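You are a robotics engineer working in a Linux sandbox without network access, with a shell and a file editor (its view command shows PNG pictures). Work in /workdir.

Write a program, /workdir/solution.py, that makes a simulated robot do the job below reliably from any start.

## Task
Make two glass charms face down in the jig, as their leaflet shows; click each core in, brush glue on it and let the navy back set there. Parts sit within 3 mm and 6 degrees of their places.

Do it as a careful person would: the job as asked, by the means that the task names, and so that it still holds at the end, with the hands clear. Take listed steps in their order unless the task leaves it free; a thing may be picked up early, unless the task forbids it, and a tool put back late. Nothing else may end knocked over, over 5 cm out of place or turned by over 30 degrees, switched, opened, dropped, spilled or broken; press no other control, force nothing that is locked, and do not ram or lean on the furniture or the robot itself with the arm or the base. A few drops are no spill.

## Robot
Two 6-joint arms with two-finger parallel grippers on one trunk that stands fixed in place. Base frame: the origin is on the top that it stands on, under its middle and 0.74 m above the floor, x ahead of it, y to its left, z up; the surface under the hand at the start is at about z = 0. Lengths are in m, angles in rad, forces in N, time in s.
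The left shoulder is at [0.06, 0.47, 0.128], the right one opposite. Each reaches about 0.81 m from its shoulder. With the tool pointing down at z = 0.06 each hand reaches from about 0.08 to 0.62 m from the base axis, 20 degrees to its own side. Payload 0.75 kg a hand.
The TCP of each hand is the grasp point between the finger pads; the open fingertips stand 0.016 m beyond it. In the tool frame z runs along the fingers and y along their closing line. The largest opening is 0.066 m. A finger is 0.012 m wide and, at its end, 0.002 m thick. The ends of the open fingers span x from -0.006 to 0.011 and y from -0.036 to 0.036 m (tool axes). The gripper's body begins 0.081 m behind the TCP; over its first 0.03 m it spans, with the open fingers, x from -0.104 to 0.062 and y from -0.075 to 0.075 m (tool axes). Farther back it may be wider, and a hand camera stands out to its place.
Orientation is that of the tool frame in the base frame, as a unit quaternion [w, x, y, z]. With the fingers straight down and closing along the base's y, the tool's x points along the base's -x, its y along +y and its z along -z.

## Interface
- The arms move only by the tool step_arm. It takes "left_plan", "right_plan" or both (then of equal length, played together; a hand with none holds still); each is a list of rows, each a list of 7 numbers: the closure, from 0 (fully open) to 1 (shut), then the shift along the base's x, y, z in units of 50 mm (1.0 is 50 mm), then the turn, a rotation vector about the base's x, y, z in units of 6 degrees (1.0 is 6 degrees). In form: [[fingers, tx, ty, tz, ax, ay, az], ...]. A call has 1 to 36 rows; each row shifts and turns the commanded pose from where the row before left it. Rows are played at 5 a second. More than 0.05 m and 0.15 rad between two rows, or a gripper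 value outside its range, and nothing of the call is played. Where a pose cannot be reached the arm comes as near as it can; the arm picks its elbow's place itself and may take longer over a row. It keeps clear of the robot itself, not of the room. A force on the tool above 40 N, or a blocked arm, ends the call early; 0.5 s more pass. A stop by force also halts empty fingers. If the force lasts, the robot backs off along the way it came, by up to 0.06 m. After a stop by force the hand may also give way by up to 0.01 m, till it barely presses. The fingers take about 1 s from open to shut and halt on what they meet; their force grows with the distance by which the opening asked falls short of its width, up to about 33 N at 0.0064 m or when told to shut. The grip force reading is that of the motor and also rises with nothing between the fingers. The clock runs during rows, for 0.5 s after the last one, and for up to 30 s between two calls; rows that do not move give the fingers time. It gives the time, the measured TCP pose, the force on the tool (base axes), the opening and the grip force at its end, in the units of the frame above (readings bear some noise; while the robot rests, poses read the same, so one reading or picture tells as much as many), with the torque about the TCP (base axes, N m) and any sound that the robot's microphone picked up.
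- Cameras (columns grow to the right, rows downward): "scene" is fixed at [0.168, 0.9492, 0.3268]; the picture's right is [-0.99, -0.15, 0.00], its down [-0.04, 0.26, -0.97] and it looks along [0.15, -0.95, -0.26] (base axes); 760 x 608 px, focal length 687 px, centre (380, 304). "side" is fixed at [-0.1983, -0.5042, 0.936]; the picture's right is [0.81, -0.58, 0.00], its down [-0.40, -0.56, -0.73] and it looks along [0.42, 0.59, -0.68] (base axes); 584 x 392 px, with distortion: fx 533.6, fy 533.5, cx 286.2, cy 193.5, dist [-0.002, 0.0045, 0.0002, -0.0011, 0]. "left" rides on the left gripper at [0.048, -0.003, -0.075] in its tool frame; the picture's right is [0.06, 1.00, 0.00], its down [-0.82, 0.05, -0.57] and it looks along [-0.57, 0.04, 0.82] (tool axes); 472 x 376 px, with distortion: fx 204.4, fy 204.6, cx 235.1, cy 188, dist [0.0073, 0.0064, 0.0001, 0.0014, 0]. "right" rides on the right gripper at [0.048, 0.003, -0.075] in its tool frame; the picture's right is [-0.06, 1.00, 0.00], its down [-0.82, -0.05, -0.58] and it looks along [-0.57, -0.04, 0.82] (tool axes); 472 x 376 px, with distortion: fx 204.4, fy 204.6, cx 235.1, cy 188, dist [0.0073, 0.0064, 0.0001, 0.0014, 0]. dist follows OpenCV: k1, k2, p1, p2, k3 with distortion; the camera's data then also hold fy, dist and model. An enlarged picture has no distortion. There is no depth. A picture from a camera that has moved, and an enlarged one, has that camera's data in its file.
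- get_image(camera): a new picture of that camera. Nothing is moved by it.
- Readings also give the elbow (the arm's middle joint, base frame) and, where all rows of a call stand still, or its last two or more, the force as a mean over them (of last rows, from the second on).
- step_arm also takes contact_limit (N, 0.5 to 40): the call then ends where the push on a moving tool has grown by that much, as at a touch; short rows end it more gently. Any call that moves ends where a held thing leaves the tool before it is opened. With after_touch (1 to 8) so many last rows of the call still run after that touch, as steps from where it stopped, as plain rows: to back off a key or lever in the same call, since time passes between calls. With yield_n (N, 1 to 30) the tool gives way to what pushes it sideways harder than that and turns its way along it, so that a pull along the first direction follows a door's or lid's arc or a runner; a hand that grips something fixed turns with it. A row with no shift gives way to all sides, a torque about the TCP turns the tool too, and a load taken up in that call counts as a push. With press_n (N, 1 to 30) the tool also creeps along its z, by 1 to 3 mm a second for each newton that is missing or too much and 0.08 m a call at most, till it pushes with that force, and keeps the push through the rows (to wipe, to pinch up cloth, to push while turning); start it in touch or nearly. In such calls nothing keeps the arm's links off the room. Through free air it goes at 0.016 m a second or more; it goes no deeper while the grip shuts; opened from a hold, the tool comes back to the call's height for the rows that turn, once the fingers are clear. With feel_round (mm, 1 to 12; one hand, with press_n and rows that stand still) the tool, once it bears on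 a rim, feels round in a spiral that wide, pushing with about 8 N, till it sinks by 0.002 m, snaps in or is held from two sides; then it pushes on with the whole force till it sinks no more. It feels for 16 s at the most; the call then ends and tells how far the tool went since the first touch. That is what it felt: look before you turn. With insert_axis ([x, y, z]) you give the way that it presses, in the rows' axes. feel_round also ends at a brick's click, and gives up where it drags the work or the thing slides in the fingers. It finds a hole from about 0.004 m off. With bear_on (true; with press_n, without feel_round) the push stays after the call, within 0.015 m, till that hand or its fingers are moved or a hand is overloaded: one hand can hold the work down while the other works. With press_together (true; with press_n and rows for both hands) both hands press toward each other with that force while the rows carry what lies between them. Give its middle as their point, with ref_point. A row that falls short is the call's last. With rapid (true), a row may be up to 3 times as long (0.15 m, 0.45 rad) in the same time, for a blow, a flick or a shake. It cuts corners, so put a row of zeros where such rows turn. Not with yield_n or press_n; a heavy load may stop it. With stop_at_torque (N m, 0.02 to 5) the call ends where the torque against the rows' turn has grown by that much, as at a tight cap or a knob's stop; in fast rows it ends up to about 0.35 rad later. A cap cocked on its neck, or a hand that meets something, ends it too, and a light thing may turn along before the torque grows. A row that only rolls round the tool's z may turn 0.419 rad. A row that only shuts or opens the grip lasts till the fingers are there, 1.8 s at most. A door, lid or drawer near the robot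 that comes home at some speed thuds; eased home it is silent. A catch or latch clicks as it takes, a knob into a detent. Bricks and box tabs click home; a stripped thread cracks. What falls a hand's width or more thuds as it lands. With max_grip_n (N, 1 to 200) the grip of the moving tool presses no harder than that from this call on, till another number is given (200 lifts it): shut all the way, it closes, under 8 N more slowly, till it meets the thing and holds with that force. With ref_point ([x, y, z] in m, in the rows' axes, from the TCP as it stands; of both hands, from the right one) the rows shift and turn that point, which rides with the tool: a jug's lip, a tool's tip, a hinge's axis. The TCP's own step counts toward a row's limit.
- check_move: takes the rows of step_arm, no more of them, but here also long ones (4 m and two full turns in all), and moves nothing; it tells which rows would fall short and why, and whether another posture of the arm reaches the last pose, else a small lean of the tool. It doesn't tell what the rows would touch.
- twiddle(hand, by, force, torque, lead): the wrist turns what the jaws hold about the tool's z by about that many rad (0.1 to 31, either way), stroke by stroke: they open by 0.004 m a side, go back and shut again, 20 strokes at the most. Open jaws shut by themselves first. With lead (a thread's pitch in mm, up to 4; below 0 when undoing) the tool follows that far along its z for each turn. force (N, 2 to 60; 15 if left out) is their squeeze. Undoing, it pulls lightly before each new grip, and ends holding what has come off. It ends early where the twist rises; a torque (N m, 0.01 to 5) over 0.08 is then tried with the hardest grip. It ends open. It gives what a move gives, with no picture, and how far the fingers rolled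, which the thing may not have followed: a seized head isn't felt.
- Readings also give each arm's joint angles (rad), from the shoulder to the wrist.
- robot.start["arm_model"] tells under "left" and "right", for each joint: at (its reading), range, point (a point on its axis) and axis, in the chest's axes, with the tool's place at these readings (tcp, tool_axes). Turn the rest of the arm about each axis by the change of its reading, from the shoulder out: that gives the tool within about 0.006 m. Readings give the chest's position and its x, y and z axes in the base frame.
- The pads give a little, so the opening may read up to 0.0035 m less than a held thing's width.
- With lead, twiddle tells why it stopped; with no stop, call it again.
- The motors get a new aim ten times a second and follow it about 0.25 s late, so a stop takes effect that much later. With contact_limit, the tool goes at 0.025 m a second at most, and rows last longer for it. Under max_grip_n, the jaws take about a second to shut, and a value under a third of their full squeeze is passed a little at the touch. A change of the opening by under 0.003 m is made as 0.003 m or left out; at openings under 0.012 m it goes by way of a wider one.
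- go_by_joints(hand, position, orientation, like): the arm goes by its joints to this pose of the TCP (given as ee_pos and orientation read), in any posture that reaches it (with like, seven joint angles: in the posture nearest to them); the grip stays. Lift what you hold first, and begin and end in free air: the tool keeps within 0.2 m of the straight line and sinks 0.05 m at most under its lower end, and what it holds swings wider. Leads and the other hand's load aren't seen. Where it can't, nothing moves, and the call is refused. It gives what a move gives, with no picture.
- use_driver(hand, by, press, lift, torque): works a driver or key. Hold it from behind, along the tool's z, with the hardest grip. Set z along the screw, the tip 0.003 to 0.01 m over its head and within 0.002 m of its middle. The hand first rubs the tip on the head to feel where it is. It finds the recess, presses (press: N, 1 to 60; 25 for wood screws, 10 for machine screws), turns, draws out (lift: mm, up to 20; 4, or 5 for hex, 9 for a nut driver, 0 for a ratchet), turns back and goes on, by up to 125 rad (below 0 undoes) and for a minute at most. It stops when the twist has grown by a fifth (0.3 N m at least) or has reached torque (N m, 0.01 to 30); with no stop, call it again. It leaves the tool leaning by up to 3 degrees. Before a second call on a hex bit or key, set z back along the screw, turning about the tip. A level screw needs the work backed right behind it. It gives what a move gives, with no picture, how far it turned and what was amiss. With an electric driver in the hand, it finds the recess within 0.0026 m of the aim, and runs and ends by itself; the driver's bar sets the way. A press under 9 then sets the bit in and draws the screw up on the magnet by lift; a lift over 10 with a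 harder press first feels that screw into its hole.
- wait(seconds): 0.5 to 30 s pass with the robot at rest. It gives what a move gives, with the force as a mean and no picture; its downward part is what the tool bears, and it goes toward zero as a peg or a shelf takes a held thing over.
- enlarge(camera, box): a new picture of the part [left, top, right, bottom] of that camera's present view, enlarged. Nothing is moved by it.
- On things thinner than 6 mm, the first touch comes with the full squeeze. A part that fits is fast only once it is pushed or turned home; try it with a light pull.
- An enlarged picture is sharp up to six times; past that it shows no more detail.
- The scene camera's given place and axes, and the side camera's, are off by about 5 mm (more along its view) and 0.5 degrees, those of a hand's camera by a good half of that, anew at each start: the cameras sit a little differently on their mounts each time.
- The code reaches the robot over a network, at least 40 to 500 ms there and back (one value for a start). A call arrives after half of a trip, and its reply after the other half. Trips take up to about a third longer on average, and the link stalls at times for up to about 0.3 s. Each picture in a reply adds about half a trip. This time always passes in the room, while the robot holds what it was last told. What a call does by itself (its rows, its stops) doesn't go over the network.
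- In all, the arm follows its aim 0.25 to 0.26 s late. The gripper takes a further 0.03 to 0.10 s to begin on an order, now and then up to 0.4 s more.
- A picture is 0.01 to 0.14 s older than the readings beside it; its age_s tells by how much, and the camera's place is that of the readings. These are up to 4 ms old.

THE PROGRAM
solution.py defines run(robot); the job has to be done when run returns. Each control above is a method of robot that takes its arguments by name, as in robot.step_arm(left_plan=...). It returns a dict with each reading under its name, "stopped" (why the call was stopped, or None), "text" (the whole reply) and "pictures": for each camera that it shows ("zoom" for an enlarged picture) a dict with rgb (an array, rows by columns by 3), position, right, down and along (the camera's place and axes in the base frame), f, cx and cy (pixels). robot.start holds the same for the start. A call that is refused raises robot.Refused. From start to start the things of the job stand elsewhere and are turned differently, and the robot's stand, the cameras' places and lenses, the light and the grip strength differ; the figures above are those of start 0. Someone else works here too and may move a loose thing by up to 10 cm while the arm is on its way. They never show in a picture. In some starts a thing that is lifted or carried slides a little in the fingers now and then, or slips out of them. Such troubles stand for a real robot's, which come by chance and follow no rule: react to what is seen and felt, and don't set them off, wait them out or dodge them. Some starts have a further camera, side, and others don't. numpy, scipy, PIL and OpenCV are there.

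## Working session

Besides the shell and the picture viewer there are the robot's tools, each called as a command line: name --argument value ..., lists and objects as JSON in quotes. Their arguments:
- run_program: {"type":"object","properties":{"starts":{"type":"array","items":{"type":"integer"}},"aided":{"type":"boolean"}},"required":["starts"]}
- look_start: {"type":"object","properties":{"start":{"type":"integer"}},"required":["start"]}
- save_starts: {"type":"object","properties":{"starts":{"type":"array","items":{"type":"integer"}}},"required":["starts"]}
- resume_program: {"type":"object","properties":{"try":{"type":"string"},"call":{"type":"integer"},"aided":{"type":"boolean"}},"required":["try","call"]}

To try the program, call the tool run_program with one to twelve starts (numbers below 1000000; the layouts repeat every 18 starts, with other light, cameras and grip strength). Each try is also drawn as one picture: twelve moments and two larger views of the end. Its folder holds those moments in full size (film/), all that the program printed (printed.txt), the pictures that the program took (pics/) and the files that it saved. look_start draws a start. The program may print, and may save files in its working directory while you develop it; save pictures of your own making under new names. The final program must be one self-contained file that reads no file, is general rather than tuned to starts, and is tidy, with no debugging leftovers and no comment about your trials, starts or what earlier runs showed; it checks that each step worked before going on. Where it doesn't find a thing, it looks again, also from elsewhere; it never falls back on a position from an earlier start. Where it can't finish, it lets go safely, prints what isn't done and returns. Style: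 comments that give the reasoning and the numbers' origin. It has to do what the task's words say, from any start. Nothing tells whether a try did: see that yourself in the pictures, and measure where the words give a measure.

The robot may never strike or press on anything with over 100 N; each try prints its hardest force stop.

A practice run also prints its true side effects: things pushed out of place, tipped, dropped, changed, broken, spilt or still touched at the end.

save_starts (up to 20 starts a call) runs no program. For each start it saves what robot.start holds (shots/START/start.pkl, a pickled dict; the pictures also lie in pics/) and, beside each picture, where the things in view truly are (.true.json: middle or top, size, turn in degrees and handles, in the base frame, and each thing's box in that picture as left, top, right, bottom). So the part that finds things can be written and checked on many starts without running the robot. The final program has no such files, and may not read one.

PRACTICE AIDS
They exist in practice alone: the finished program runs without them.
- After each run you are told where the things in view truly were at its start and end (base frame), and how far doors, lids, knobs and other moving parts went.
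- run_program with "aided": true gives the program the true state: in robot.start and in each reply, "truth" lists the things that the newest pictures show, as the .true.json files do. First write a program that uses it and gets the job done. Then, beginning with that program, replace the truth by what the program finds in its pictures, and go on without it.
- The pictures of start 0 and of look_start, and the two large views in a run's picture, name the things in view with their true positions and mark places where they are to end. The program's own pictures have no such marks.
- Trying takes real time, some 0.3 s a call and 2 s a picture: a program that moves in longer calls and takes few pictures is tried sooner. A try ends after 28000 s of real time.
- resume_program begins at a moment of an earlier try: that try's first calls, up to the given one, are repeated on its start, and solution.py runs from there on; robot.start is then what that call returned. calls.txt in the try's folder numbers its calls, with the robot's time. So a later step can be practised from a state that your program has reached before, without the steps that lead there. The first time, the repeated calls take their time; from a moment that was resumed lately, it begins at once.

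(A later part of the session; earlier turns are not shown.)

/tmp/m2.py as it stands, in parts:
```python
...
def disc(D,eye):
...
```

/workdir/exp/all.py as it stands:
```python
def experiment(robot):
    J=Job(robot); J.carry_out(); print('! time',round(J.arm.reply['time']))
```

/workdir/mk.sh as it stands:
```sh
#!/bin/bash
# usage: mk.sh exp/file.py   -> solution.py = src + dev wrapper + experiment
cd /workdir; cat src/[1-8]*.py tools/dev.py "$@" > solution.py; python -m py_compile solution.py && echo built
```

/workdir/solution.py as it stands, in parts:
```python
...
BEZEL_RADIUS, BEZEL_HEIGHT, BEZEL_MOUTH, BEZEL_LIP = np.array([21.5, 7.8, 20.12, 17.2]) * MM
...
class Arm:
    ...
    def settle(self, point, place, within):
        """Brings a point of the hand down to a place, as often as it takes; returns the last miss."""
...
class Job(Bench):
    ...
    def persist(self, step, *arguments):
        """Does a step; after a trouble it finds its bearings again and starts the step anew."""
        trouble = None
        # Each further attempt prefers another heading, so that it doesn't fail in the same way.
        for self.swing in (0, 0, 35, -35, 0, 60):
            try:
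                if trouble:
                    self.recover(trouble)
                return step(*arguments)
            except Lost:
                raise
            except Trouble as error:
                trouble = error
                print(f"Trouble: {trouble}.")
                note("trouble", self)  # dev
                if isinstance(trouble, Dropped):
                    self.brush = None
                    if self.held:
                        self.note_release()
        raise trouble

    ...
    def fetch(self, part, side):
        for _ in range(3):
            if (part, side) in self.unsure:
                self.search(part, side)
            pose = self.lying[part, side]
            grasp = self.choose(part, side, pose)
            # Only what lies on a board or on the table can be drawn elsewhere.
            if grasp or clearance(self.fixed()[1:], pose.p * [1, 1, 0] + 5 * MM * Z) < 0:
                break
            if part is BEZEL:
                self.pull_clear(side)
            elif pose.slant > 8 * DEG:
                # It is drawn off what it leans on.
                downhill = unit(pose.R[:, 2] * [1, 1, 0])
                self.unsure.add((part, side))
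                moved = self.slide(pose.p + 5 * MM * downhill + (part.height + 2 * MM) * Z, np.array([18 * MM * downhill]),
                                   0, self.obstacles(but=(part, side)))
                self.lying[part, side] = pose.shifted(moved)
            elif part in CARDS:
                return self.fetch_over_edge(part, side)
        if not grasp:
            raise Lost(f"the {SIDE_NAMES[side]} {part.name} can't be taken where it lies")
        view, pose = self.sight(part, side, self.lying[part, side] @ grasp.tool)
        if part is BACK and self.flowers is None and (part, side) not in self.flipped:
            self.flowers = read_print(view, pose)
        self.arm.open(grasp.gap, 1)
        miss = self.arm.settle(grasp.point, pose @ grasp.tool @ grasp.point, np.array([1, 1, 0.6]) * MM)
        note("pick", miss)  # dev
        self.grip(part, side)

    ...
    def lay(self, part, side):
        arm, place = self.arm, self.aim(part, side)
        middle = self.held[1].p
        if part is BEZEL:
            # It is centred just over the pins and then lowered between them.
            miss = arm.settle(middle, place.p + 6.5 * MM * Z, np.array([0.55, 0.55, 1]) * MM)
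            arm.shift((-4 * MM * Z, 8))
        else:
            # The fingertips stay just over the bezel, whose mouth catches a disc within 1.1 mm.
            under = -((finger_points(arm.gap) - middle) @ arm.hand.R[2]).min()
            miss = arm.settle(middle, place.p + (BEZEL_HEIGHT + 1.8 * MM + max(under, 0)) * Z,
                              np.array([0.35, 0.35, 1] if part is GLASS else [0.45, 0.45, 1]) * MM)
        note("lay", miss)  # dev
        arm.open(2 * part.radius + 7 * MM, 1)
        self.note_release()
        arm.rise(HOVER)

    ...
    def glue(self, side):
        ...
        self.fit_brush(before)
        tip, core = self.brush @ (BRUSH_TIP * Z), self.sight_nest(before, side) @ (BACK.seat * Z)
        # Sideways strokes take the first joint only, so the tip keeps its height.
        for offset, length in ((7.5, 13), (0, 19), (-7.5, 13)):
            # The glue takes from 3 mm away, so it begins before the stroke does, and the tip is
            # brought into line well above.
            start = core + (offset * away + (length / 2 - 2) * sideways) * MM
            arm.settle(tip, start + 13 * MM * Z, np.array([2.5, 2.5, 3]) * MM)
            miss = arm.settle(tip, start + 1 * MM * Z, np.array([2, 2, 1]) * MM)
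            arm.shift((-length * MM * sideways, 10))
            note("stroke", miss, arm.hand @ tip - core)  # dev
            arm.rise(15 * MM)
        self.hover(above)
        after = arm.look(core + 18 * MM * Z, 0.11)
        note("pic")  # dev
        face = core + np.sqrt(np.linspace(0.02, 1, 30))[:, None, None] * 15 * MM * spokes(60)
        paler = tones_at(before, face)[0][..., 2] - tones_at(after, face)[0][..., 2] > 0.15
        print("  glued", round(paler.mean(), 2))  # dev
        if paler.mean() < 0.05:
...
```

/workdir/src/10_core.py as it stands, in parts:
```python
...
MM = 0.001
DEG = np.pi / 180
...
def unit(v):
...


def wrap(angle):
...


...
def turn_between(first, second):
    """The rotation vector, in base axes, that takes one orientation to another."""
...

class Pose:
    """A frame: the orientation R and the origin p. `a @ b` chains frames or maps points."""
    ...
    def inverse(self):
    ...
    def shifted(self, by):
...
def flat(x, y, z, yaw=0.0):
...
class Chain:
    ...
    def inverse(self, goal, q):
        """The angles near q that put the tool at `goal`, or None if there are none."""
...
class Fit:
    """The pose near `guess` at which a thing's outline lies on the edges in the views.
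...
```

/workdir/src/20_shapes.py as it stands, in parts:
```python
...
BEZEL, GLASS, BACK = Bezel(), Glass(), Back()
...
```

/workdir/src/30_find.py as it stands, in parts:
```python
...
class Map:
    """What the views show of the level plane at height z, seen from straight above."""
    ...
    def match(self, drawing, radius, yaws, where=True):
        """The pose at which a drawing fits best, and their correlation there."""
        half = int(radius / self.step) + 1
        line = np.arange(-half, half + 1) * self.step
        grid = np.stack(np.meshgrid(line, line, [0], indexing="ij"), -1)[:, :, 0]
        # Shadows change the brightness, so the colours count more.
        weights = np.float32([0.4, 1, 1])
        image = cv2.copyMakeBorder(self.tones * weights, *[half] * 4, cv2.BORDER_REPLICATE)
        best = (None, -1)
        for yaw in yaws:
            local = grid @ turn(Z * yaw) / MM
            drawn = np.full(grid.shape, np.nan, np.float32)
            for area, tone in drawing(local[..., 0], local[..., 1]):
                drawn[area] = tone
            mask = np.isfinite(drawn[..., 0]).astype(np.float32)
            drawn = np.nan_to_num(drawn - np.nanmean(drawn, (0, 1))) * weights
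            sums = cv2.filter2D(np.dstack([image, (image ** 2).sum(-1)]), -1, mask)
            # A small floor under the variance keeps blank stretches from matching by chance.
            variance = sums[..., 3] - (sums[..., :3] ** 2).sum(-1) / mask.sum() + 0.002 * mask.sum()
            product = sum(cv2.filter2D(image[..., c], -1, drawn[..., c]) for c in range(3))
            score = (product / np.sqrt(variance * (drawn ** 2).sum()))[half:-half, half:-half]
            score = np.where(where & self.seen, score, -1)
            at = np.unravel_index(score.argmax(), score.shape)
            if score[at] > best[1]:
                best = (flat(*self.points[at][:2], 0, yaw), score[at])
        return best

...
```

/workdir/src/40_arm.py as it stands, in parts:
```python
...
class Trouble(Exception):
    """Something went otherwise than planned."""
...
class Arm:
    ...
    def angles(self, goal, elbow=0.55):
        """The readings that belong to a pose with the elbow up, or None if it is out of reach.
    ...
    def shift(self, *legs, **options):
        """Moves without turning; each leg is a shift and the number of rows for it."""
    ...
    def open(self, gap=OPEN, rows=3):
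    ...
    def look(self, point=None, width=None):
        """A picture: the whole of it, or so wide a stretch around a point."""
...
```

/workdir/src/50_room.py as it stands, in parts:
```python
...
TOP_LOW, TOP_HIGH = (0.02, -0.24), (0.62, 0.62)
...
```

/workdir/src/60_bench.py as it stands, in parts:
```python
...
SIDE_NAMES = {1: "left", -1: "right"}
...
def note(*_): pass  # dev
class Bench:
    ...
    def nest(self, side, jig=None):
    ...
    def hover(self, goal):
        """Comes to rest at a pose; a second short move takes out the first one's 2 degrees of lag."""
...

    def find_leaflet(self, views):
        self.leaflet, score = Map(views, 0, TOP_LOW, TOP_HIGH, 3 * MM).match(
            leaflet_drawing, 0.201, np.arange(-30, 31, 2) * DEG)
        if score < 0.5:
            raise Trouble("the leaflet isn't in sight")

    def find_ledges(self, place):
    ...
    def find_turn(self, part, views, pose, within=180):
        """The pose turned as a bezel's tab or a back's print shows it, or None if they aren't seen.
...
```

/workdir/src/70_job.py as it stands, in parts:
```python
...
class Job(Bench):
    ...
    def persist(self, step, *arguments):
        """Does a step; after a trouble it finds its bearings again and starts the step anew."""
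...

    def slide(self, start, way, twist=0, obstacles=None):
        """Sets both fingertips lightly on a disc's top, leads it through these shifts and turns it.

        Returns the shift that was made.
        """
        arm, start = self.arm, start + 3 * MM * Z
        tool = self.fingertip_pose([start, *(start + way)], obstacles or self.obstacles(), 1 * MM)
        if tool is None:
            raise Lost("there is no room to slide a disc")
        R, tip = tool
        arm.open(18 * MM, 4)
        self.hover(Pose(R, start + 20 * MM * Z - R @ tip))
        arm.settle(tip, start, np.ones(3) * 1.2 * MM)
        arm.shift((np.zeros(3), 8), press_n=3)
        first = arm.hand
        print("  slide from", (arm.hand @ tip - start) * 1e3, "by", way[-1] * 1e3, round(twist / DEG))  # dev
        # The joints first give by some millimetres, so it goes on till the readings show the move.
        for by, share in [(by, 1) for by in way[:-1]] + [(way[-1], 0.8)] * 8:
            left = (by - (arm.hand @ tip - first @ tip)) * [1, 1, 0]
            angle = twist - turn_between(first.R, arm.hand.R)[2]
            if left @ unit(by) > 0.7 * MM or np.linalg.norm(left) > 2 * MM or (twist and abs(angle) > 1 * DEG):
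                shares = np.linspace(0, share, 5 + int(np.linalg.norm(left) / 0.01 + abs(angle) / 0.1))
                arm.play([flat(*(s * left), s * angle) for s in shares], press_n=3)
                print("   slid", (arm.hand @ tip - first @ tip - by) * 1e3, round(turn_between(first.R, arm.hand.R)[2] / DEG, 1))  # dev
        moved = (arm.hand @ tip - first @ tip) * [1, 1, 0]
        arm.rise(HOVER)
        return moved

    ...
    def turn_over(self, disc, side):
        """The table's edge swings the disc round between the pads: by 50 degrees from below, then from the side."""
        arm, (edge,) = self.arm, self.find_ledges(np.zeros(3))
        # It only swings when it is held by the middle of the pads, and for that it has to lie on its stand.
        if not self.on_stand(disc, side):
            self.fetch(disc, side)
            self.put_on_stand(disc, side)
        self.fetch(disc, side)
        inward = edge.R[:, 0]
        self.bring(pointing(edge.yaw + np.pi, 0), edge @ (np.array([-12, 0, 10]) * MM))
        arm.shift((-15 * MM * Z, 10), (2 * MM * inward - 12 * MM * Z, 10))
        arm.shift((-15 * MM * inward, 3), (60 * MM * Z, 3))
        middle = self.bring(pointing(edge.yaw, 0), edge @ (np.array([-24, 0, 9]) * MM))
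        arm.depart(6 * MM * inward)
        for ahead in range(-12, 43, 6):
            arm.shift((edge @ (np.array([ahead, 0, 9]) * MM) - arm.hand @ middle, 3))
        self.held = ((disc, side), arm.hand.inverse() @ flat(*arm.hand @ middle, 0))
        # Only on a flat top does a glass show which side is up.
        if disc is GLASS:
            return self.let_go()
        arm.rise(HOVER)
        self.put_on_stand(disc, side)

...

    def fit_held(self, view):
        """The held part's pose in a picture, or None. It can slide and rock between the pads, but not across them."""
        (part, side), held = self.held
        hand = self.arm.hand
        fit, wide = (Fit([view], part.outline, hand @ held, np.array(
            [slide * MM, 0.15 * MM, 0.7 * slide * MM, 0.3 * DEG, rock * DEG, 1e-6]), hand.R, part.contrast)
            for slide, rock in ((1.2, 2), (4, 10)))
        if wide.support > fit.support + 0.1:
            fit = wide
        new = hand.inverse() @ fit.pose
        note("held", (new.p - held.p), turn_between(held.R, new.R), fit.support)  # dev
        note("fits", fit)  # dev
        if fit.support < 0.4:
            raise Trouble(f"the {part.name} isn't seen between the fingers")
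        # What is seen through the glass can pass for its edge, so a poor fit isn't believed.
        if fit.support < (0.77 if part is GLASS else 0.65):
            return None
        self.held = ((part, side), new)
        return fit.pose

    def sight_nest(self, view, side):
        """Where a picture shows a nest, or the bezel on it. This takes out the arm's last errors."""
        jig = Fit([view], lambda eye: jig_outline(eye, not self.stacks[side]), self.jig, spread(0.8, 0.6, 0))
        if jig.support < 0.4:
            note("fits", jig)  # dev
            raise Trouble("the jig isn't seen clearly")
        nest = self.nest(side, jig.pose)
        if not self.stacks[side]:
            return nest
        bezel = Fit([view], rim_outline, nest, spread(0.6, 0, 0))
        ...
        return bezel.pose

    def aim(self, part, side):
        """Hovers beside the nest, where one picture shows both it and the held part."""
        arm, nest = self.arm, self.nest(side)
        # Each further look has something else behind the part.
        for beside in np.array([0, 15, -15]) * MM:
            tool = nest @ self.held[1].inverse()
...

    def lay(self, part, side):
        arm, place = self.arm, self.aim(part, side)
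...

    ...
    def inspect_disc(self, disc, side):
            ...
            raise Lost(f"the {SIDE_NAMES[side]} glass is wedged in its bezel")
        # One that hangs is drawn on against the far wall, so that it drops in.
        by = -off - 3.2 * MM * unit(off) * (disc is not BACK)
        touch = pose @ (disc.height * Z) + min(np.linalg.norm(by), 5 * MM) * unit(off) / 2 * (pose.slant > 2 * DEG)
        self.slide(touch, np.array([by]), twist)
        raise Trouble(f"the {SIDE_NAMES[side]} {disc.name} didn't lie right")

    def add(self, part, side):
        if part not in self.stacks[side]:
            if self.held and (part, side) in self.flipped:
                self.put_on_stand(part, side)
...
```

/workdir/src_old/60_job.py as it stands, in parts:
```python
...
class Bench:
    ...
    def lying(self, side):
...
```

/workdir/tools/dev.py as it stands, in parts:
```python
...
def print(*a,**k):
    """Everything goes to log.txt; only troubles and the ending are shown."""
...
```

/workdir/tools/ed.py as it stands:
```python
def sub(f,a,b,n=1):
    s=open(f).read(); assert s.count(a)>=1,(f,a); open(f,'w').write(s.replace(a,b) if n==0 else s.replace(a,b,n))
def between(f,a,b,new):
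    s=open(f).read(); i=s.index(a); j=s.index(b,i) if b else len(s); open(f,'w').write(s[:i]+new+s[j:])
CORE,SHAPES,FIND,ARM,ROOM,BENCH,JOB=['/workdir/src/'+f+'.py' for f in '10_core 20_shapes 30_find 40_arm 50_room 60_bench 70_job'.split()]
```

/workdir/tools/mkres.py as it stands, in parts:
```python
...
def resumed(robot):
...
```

View /workdir/view/a.png

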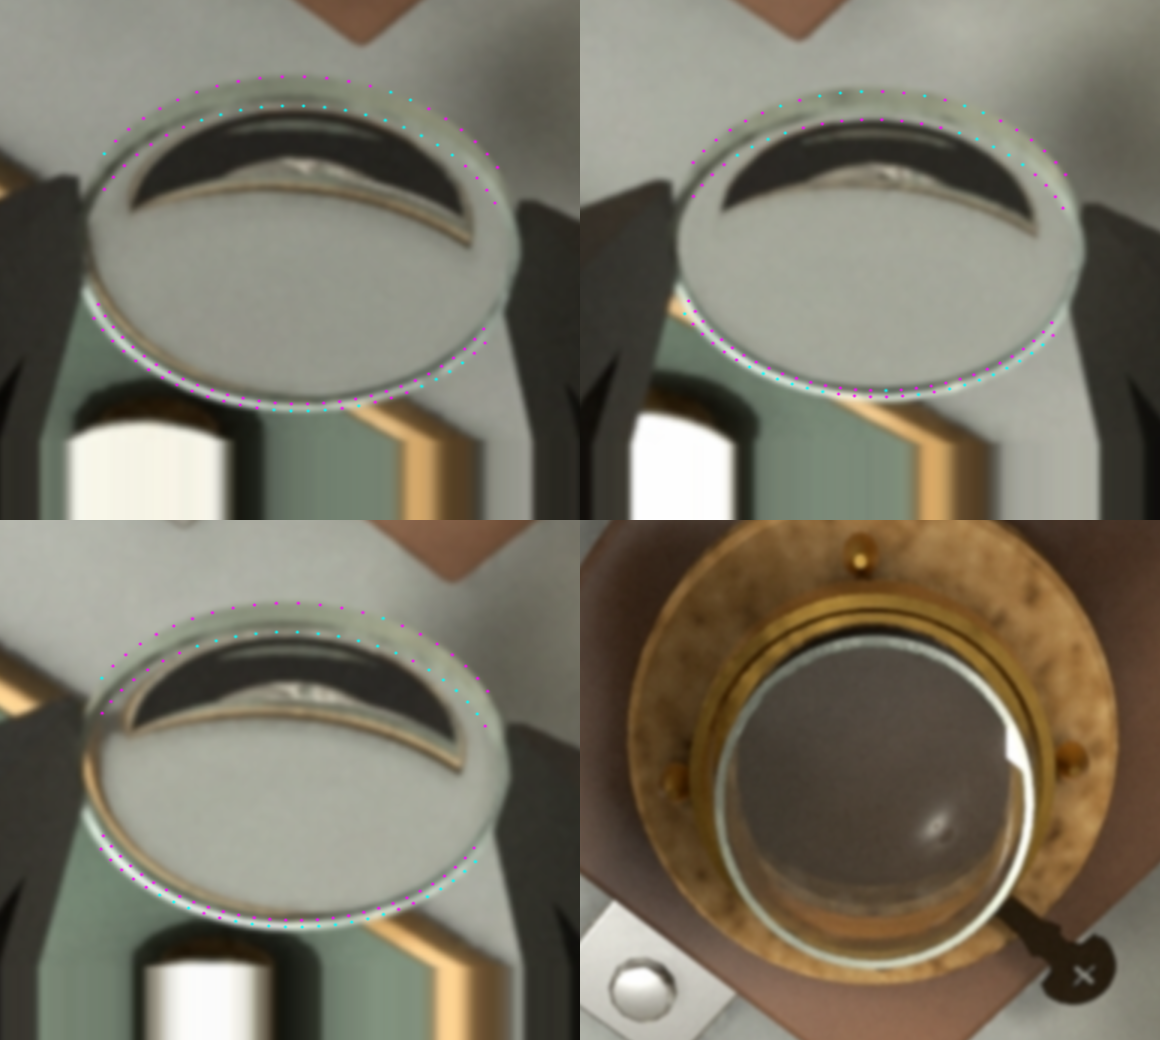

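```bash
cd /workdir && cat > tools/e.py <<'E'
from ed import *
sub(FIND,"best = (None, -1)","best = (None, -np.inf)")
between(BENCH,"    def find_leaflet(","        if score < 0.5:",'''    def find_leaflet(self, views):
        """It stands behind the jig."""
        plan = Map(views, 0, TOP_LOW, TOP_HIGH, 3 * MM)
        self.leaflet, score = plan.match(leaflet_drawing, 0.201, np.arange(-30, 31, 2) * DEG,
                                         plan.points[..., 0] > self.jig.p[0] + 0.05)
''')
between(JOB,"    def fit_held(","    def sight_nest(",'''    def fit_held(self, view):
        """Finds the held part in a picture. It can slide and rock between the pads, but not across them."""
        (part, _), held = self.held
        hand = self.arm.hand
        fit, wide = (Fit([view], part.outline, hand @ held, np.array(
            [slide * MM, 0.15 * MM, 0.7 * slide * MM, 0.3 * DEG, rock * DEG, 1e-6]), hand.R, part.contrast)
            for slide, rock in ((1.2, 2), (4, 10)))
        if wide.support > fit.support + 0.1:
            fit = wide
        note("held", ((hand.inverse() @ fit.pose).p - held.p), turn_between(held.R, hand.R.T @ fit.pose.R), fit.support)  # dev
        note("fits", fit)  # dev
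        if fit.support < 0.4:
            raise Trouble(f"the {part.name} isn't seen between the fingers")
        return fit

''')
between(JOB,"        arm, nest = self.arm, self.nest(side)\n        # Each further","    def lay(",'''        arm, nest, doubtful = self.arm, self.nest(side), []
        # Each further look has something else behind the part.
        for beside in np.array([0, 15, -15]) * MM:
            tool = nest @ self.held[1].inverse()
            ahead = unit(tool.R[:, 0] * [-1, -1, 0])
            self.hover(tool.shifted(40 * MM * Z + 30 * MM * ahead + beside * np.cross(Z, ahead)))
            view = arm.look(nest @ (20 * MM * Z) + 12 * MM * ahead, 0.1)
            fit, place = self.fit_held(view), self.sight_nest(view, side)
            # What is seen through the glass can pass for its edge, so one poor fit isn't believed.
            if fit.support < (0.77 if part is GLASS else 0.65):
                doubtful.append(arm.hand.inverse() @ fit.pose)
                continue
            # A round thing can roll a little as the fingers close. A bezel's tab needs a wider picture.
            pose = self.find_turn(part, [arm.look(fit.pose.p, 0.1) if part is BEZEL else view], fit.pose, 20)
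            if pose is None or arm.angles(nest @ pose.inverse() @ arm.hand) is None:
                pose = fit.pose
            if part is BEZEL: note("pic")  # dev
            if part in (BEZEL, BACK): print("  tab", round(wrap(pose.yaw - fit.pose.yaw) / DEG))  # dev
            self.held = ((part, side), arm.hand.inverse() @ pose)
            if np.linalg.norm(turn_between(pose.R, place.R)) < 3 * DEG:
                break
        if len(doubtful) == 3:
            self.held = ((part, side), Pose(self.held[1].R, np.median([pose.p for pose in doubtful], 0)))
        return place

''')
sub(JOB,"def slide(self, start, way, twist=0, obstacles=None):","def slide(self, start, way, twist=0, obstacles=None, gap=18 * MM):")
sub(JOB,"arm.open(18 * MM, 4)","arm.open(gap, 5)")
sub(JOB,"arm.shift((np.zeros(3), 8), press_n=3)","arm.shift((np.zeros(3), 14), press_n=3)")
between(JOB,"        if disc is GLASS:\n            raise Lost","        raise Trouble(f\"the {SIDE_NAMES[side]} {disc.name} didn't lie right","""        # One that hangs is drawn on against the far wall, so that it drops in.
        by = -off - 3.2 * MM * unit(off) * (disc is not BACK)
        if disc is GLASS:
            # Its low edge is caught in the bezel's hole; pressing on the raised edge levers that out.
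            self.slide(bezel.p + off + (disc.radius - 1 * MM) * unit(off) + 17 * MM * Z, np.array([by]), gap=0)
        else:
            touch = pose @ (disc.height * Z) + min(np.linalg.norm(by), 5 * MM) * unit(off) / 2 * (pose.slant > 2 * DEG)
            self.slide(touch, np.array([by]), twist)
""")
E
python tools/e.py; cat > exp/wedge.py <<'E'
def experiment(robot):
    J=resumed(robot); J.persist(J.add,GLASS,-1); print('! ok')
E
python tools/mkres.py 060_start36 152 exp/wedge.py
```

```text
built
states at [38, 38, 67, 97, 120]
resume at call 120 {1: 2, -1: 1}
```

```bash
cd /workdir && cat > exp/wedge.py <<'E'
def experiment(robot):
    J=resumed(robot); J.stacks[-1].append(GLASS); J.let_go_at=J.lying.pop((GLASS,-1)).shifted(0); J.let_go_at=flat(*J.nest(-1).p[:2],0); J.arm.closure=0.
    J.persist(J.add,GLASS,-1); print('! ok')
E
python tools/mkres.py 060_start36 152 exp/wedge.py
```

```text
built
states at [38, 38, 67, 97, 120]
resume at call 120 {1: 2, -1: 1}
```

resume_program --try "060_start36" --call 150 --aided true

```text
start 36: the program ran to its end; ended at 397 s after 17 calls; force stops 0; side effects: none; picture: runs/061_start36/film.png
truly, at the start (base frame, m): brass bezel middle [0.447, 0.153, 0.004], turned 99.0 degrees; glass cabochon middle [0.224, 0.382, 0.018], turned -82.0 degrees; picture disc middle [0.313, 0.324, 0.019], turned -82.0 degrees; navy card back middle [0.384, 0.333, 0.019], turned -82.0 degrees; brass bezel middle [0.192, 0.097, 0.004], turned 159.0 degrees; glass cabochon middle [0.33, -0.083, 0.018], turned -93.0 degrees; picture disc middle [0.413, -0.017, 0.019], turned -93.0 degrees; navy card back middle [0.485, -0.02, 0.019], turned -93.0 degrees; inked core middle [0.303, 0.393, 0.02], turned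 -82.0 degrees; inked core middle [0.41, -0.087, 0.02], turned -93.0 degrees; album page middle [0.425, -0.463, 0.017], turned -90.0 degrees; album page middle [0.425, -0.551, 0.017], turned -90.0 degrees; album front cover middle [0.425, -0.375, 0.018], turned -90.0 degrees; page board middle [0.425, -0.375, 0.008], turned -90.0 degrees; nut board middle [0.295, -0.525, 0.004], turned -90.0 degrees; album back cover middle [0.285, -0.375, 0.012], turned -90.0 degrees
truly, at the end (base frame, m): brass bezel middle [0.345, 0.2, 0.024], turned -90.0 degrees; glass cabochon middle [0.335, 0.2, 0.02], turned -89.0 degrees; picture disc middle [0.313, 0.324, 0.019], turned -82.0 degrees; navy card back middle [0.384, 0.333, 0.019], turned -82.0 degrees; brass bezel middle [0.344, 0.12, 0.024], turned -89.0 degrees; glass cabochon middle [0.334, 0.121, 0.02], turned -98.0 degrees; picture disc middle [0.413, -0.017, 0.019], turned -93.0 degrees; navy card back middle [0.485, -0.02, 0.019], turned -93.0 degrees; inked core middle [0.303, 0.393, 0.02], turned -82.0 degrees; inked core middle [0.41, -0.087, 0.02], turned -93.0 degrees; album page middle [0.425, -0.463, 0.017], turned -90.0 degrees; right layer board middle [0.407, -0.052, 0.022], turned -93.0 degrees; album page middle [0.425, -0.551, 0.017], turned -90.0 degrees; album front cover middle [0.425, -0.375, 0.018], turned -90.0 degrees; page board middle [0.425, -0.375, 0.008], turned -90.0 degrees; nut board middle [0.295, -0.525, 0.004], turned -90.0 degrees
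 13 Trouble: the right glass didn't lie right.
 17 ! ok
```

```bash
cd /workdir && cat runs/061_start36/log.txt | cut -c1-170
```

```text
  2    nest [0.19 0.   0.24] 0.92 [ 0.05 -0.31] 0.69
  2    in bezel 0.31 0.98
  2    inspect tab 0 0 TRUE bra(345,120 y-90 t0 z28) gla(338,117 y-100 t24 z37)
  2    disc at [ 2.2  -2.05  0.  ] 12
  8   slide from [ -0.22  -0.37 -12.82] by [-4.54  4.23 -0.  ] 0
  9    slid [ 3.16 -2.54  0.02] 0.1
 10    slid [ 1.36 -0.99 -0.28] 0.1
 11    slid [ 1.3  -0.93 -0.26] 0.1
 12    slid [0.2  0.47 0.04] 0.1
 13 Trouble: the right glass didn't lie right.
 17    nest [-0.18  0.22  0.34] 0.91 [-0.44  0.11] 0.93
 17    in bezel 0.88 0.88
 17    inspect tab 0 0 TRUE bra(344,120 y-89 t0 z28) gla(334,121 y-98 t0 z23)
 17    disc at [0.14 0.34 0.  ] 0
 17    tab 0
 17 ! ok
```

```bash
cd /workdir && for a in "30 94" "31 76" "35 149" "34 223" "37 273" "41 96"; do set -- $a; echo "== $1"; grep -B9 -A5 "^ *$2 Trouble" runs/060_start$1/log.txt | cut -c1-150; done
```

```text
== 30
 67    bezel at [ 0.19 -0.87 -0.4 ] 1
 71   examine bezel [165.65 -22.71  -0.18] 1 0.89 
 75 bezel -1 [ 0.08  0.01 -0.26] 0.91 yaw -136 lean 0
 78    pick [0.02 0.03 0.31]
 84    held [-0.35 -0.2  -0.04] -0.7 0.87
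 85   tab -1
 89    lay [-0.19  0.07 -0.77]
 94    inspect tab -4 0.93 TRUE bra(295,119 y-94 t0 z28)
 94    bezel at [ 0.41 -0.32 -0.23] 1
 94 Trouble: the right bezel lies askew.
 98   examine bezel [292.97 122.62  19.64] 1 0.95 
102 bezel -1 [-0.23  0.07  0.08] 0.89 yaw -15 lean 1
108    pick [-0.22 -0.04  0.05]
113    held [-0.16  0.13  0.08] 0.7 0.96
114   tab 0
== 31
 46 bezel 1 [ 0.27 -0.12  0.23] 0.98 yaw -117 lean 0
 52    pick [0.02 0.23 0.57]
 58    held [-0.16  0.05  0.14] 0.5 0.91
 59   tab 0
 63    lay [-0.1  -0.25 -0.5 ]
 68    inspect tab 0 0.93 TRUE bra(294,200 y-90 t0 z28)
 68    bezel at [-0.28  0.12 -0.01] 1
 72   examine bezel [135.51 127.77  -0.54] 1 0.9 
 76 bezel -1 [0. 0. 0.] 0.0 yaw 28 lean 1
 76 Trouble: the right bezel isn't where it was.
 81   examine bezel [135.37 127.93   0.  ] 0 0.0 
 93 board 1 [-0.22  0.11  0.  ] 0
 93 board -1 [1.64 0.22 0.  ] 1
 95   ring [196.67 166.83   3.  ] 0.96
 99   examine bezel [195.87 166.47  -0.24] 0 0.92 
== 35
115    nest [ 0.04 -0.05  0.21] 0.91 [ 0.06 -0.64] 0.88
115    in bezel 0.93 0.93
115    inspect tab 0 0 TRUE gla(285,199 y-90 t0 z23) bra(295,199 y-90 t0 z28)
115    disc at [-0.19 -0.06  0.  ] 0
115    tab 1
119 glass -1 [0.1  0.43 1.21] 1.0 yaw -53 lean 15
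127    pick [-0.15  0.22  0.36]
133    held [0.33 0.23 0.21] 0.3 0.87
133    nest [0.1  0.56 0.41] 0.9 [-0.24 -0.29] 0.89
149 Trouble: the hand doesn't come to rest at its place.
153    held [-0.23 -0.02  0.11] 0.2 0.89
153    nest [0.1  0.35 0.58] 0.93 [-0.29 -0.25] 0.87
159    lay [-0.13 -0.15  0.87]
164    nest [0.28 0.1  0.28] 0.88 [-0.38 -0.22] 0.95
164    in bezel 0.91 0.91
== 34
193    in bezel 0.79 0.79
193 Trouble: the left picture isn't in the bezel.
197   examine picture [290.59 197.83   0.97] 3 0.93 
209 board 1 [-0.08  0.23 -0.  ] 0
209 board -1 [ 0.07 -0.17 -0.  ] 0
211   ring [310.45 172.31  11.  ] 0.7
215   examine picture [307.85 175.65  22.27] 29 0.97 
219 picture 1 [0.29 0.09 0.05] 1.0 yaw -36 lean -28
222    pick [ 0.1   0.31 -0.06]
223 Trouble: the fingers didn't close on the picture.
230   examine picture [311.95 174.85   7.73] 32 0.25 flipped
242 board 1 [ 0.08 -0.09  0.  ] 0
242 board -1 [-0.09 -0.07  0.  ] 0
244   ring [344.94 185.94   3.  ] 0.85
248   examine picture [345.29 185.98   1.39] 1 1.0 
== 37
247    nest [0.2  0.27 0.64] 0.85 [-0.34 -0.26] 0.91
247    in bezel 0.41 0.67
247 Trouble: the right core isn't in the bezel.
251   examine core [306.33  88.13   8.67] 28 0.33 flipped
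263 board 1 [-0.37 -0.36  0.  ] 0
263 board -1 [-0.04  0.53 -0.  ] 0
265   ring [325.7   34.23  11.  ] 0.87
269   examine core [327.05  32.44   7.08] 21 0.99 
273 core -1 [-0.61 -0.51 -0.56] 0.07 yaw -69 lean 17
273 Trouble: the right core isn't where it was.
278   examine core [325.23  40.69   7.87] 27 0.14 flipped
290 board 1 [-0.04  0.32 -0.  ] 0
290 board -1 [ 0.08 -0.    0.  ] 0
292   ring [391.99  71.28   3.  ] 0.97
296   examine core [392.11  71.43   0.77] 4 1.0 
== 41
 65    bezel at [-0.33 -0.26  0.05] 0
 69   examine bezel [384.07 129.29   0.  ] 0 0.96 
 73 bezel -1 [ 0.06  0.1  -0.  ] 0.98 yaw 33 lean 0
 76    pick [ 0.09 -0.06 -0.53]
 82    held [ 0.24 -0.1   0.16] -0.0 0.92
 83   tab 1
 91    lay [-0.1 -0.1  0.4]
 96    inspect tab -8 0.98 TRUE bra(294,119 y-98 t0 z28)
 96    bezel at [ 0.04  0.08 -0.33] 0
 96 Trouble: the right bezel lies askew.
100   examine bezel [288.88 115.91  20.03] 1 0.93 
104 bezel -1 [-0.33 -0.03 -0.2 ] 0.94 yaw -20 lean 1
108    pick [0.8  0.54 0.28]
113    held [ 0.11 -0.09 -0.43] 0.6 0.88
114   tab 0
```

```bash
cd /workdir && cat > fin.sh <<'E'
#!/bin/bash
# the final program: the sources without their development lines
cd /workdir; cat src/[0-8]*.py | grep -v '# dev$' > solution.py; python -m py_compile solution.py && echo built $(wc -l < solution.py) lines
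awk 'length>120{print "long",NR,length}' solution.py | tr '\n' ' '; python tools/unused.py
E
chmod +x fin.sh; cat > tools/unused.py <<'E'
import ast,re
s=open('/workdir/solution.py').read(); t=ast.parse(s)
for n in ast.walk(t):
    if isinstance(n,ast.FunctionDef):
        st={x.id for x in ast.walk(n) if isinstance(x,ast.Name) and isinstance(x.ctx,ast.Store)}|{a.arg for a in n.args.args}
        ld={x.id for x in ast.walk(n) if isinstance(x,ast.Name) and isinstance(x.ctx,ast.Load)}
        u=st-ld-{'_','self'}
        if u: print('unused local',n.name,u)
    if isinstance(n,(ast.FunctionDef,ast.ClassDef)) and not n.name.startswith('__') and len(re.findall(r'\b'+n.name+r'\b',s))<2: print('unused',n.name)
for n in t.body:
    for x in ast.walk(n) if isinstance(n,(ast.Assign,ast.Import,ast.ImportFrom)) else []:
        name=x.id if isinstance(x,ast.Name) and isinstance(x.ctx,ast.Store) else (x.asname or x.name) if isinstance(x,ast.alias) else None
        if name and len(re.findall(r'\b'+name+r'\b',s))<2: print('unused global',name)
A=[x for x in ast.walk(t) if isinstance(x,ast.Attribute)]
print('unused attrs',{x.attr for x in A if isinstance(x.ctx,ast.Store)}-{x.attr for x in A if isinstance(x.ctx,ast.Load)})
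print('note' in s.replace('note_release','').replace('notes ',''), 'dev' in s)
E
./fin.sh
```

```text
built 2121 lines
long 468 124 long 541 121 long 803 121 long 1252 122 long 1417 121 long 1736 123 long 1777 124 long 1778 137 long 1967 121 unused local board_outline {'eye'}
unused local rim_outline {'eye'}
unused local outline {'eye'}
unused local fetch {'miss'}
unused local lay {'miss'}
unused local glue {'miss'}
unused attrs set()
False False
```

```bash
cd /workdir && for n in 468 541 803 1252 1417 1736 1777 1778 1967; do sed -n ${n}p solution.py; done; cat > tools/e.py <<'E'
from ed import *
sub(JOB,'''        miss = self.arm.settle(grasp.point, pose @ grasp.tool @ grasp.point, np.array([1, 1, 0.6]) * MM)
        note("pick", miss)  # dev
''','''        self.arm.settle(grasp.point, pose @ grasp.tool @ grasp.point, np.array([1, 1, 0.6]) * MM)
        note("pick", pose @ grasp.tool @ grasp.point - self.arm.hand @ grasp.point)  # dev
''')
sub(JOB,"miss = arm.settle(middle, place.p + 6.5","arm.settle(middle, place.p + 6.5")
sub(JOB,'''miss = arm.settle(middle, place.p + (BEZEL_HEIGHT + 1.8 * MM + max(under, 0)) * Z,
                              np.array(''','''arm.settle(middle, place.p + (BEZEL_HEIGHT + 1.8 * MM + max(under, 0)) * Z,
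                       np.array(''')
sub(JOB,'note("lay", miss)','note("lay", place.p - arm.hand @ middle)')
sub(JOB,"miss = arm.settle(tip, start + 1 * MM * Z","arm.settle(tip, start + 1 * MM * Z")
sub(JOB,'note("stroke", miss, arm.hand','note("stroke", arm.hand')
E
python tools/e.py; ./mk.sh exp/all.py
```

```text
    left, right = (segment(np.array([border, side * 22 * MM, 0]), np.array([border, side * 42 * MM, 0]), -X, [1, 0, -1], 20)
        self.face = circle(19.2 * MM, self.height, (0.1, -0.2, -1), 96) + circle(18.1 * MM, self.height, (0, 0.4, 1), 96)
            hung = Pose(turn(np.cross(high, Z) * slope * rise / disc.radius), seat.p + lift * rise * Z + off * MM * high)
        if clearance(obstacles, goal @ finger_points(gap)) < margin or clearance(obstacles, goal @ BODY_POINTS) < 12 * MM:
            pose, correlation = max((find_print(view, pose, self.flowers, within) for view in views), key=lambda f: f[1])
                moved = self.slide(pose.p + 5 * MM * downhill + (part.height + 2 * MM) * Z, np.array([18 * MM * downhill]),
            view, pose = self.sight(part, side, (ledge @ pinch).shifted(10 * MM * ledge.R[:, 0]), 0.11, spread(5, 0.7, 0.3))
            edge = Fit([view], ledge_outline(BOARD_BORDER if start[2] else TABLE_BORDER), ledge @ Pose(p=(ledge.inverse() @ pose.p) * Y),
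        if pose.slant < 2 * DEG and np.linalg.norm(off) < (2.5 if disc is BACK else 1.5) * MM and abs(twist) < 4.5 * DEG:
built
```

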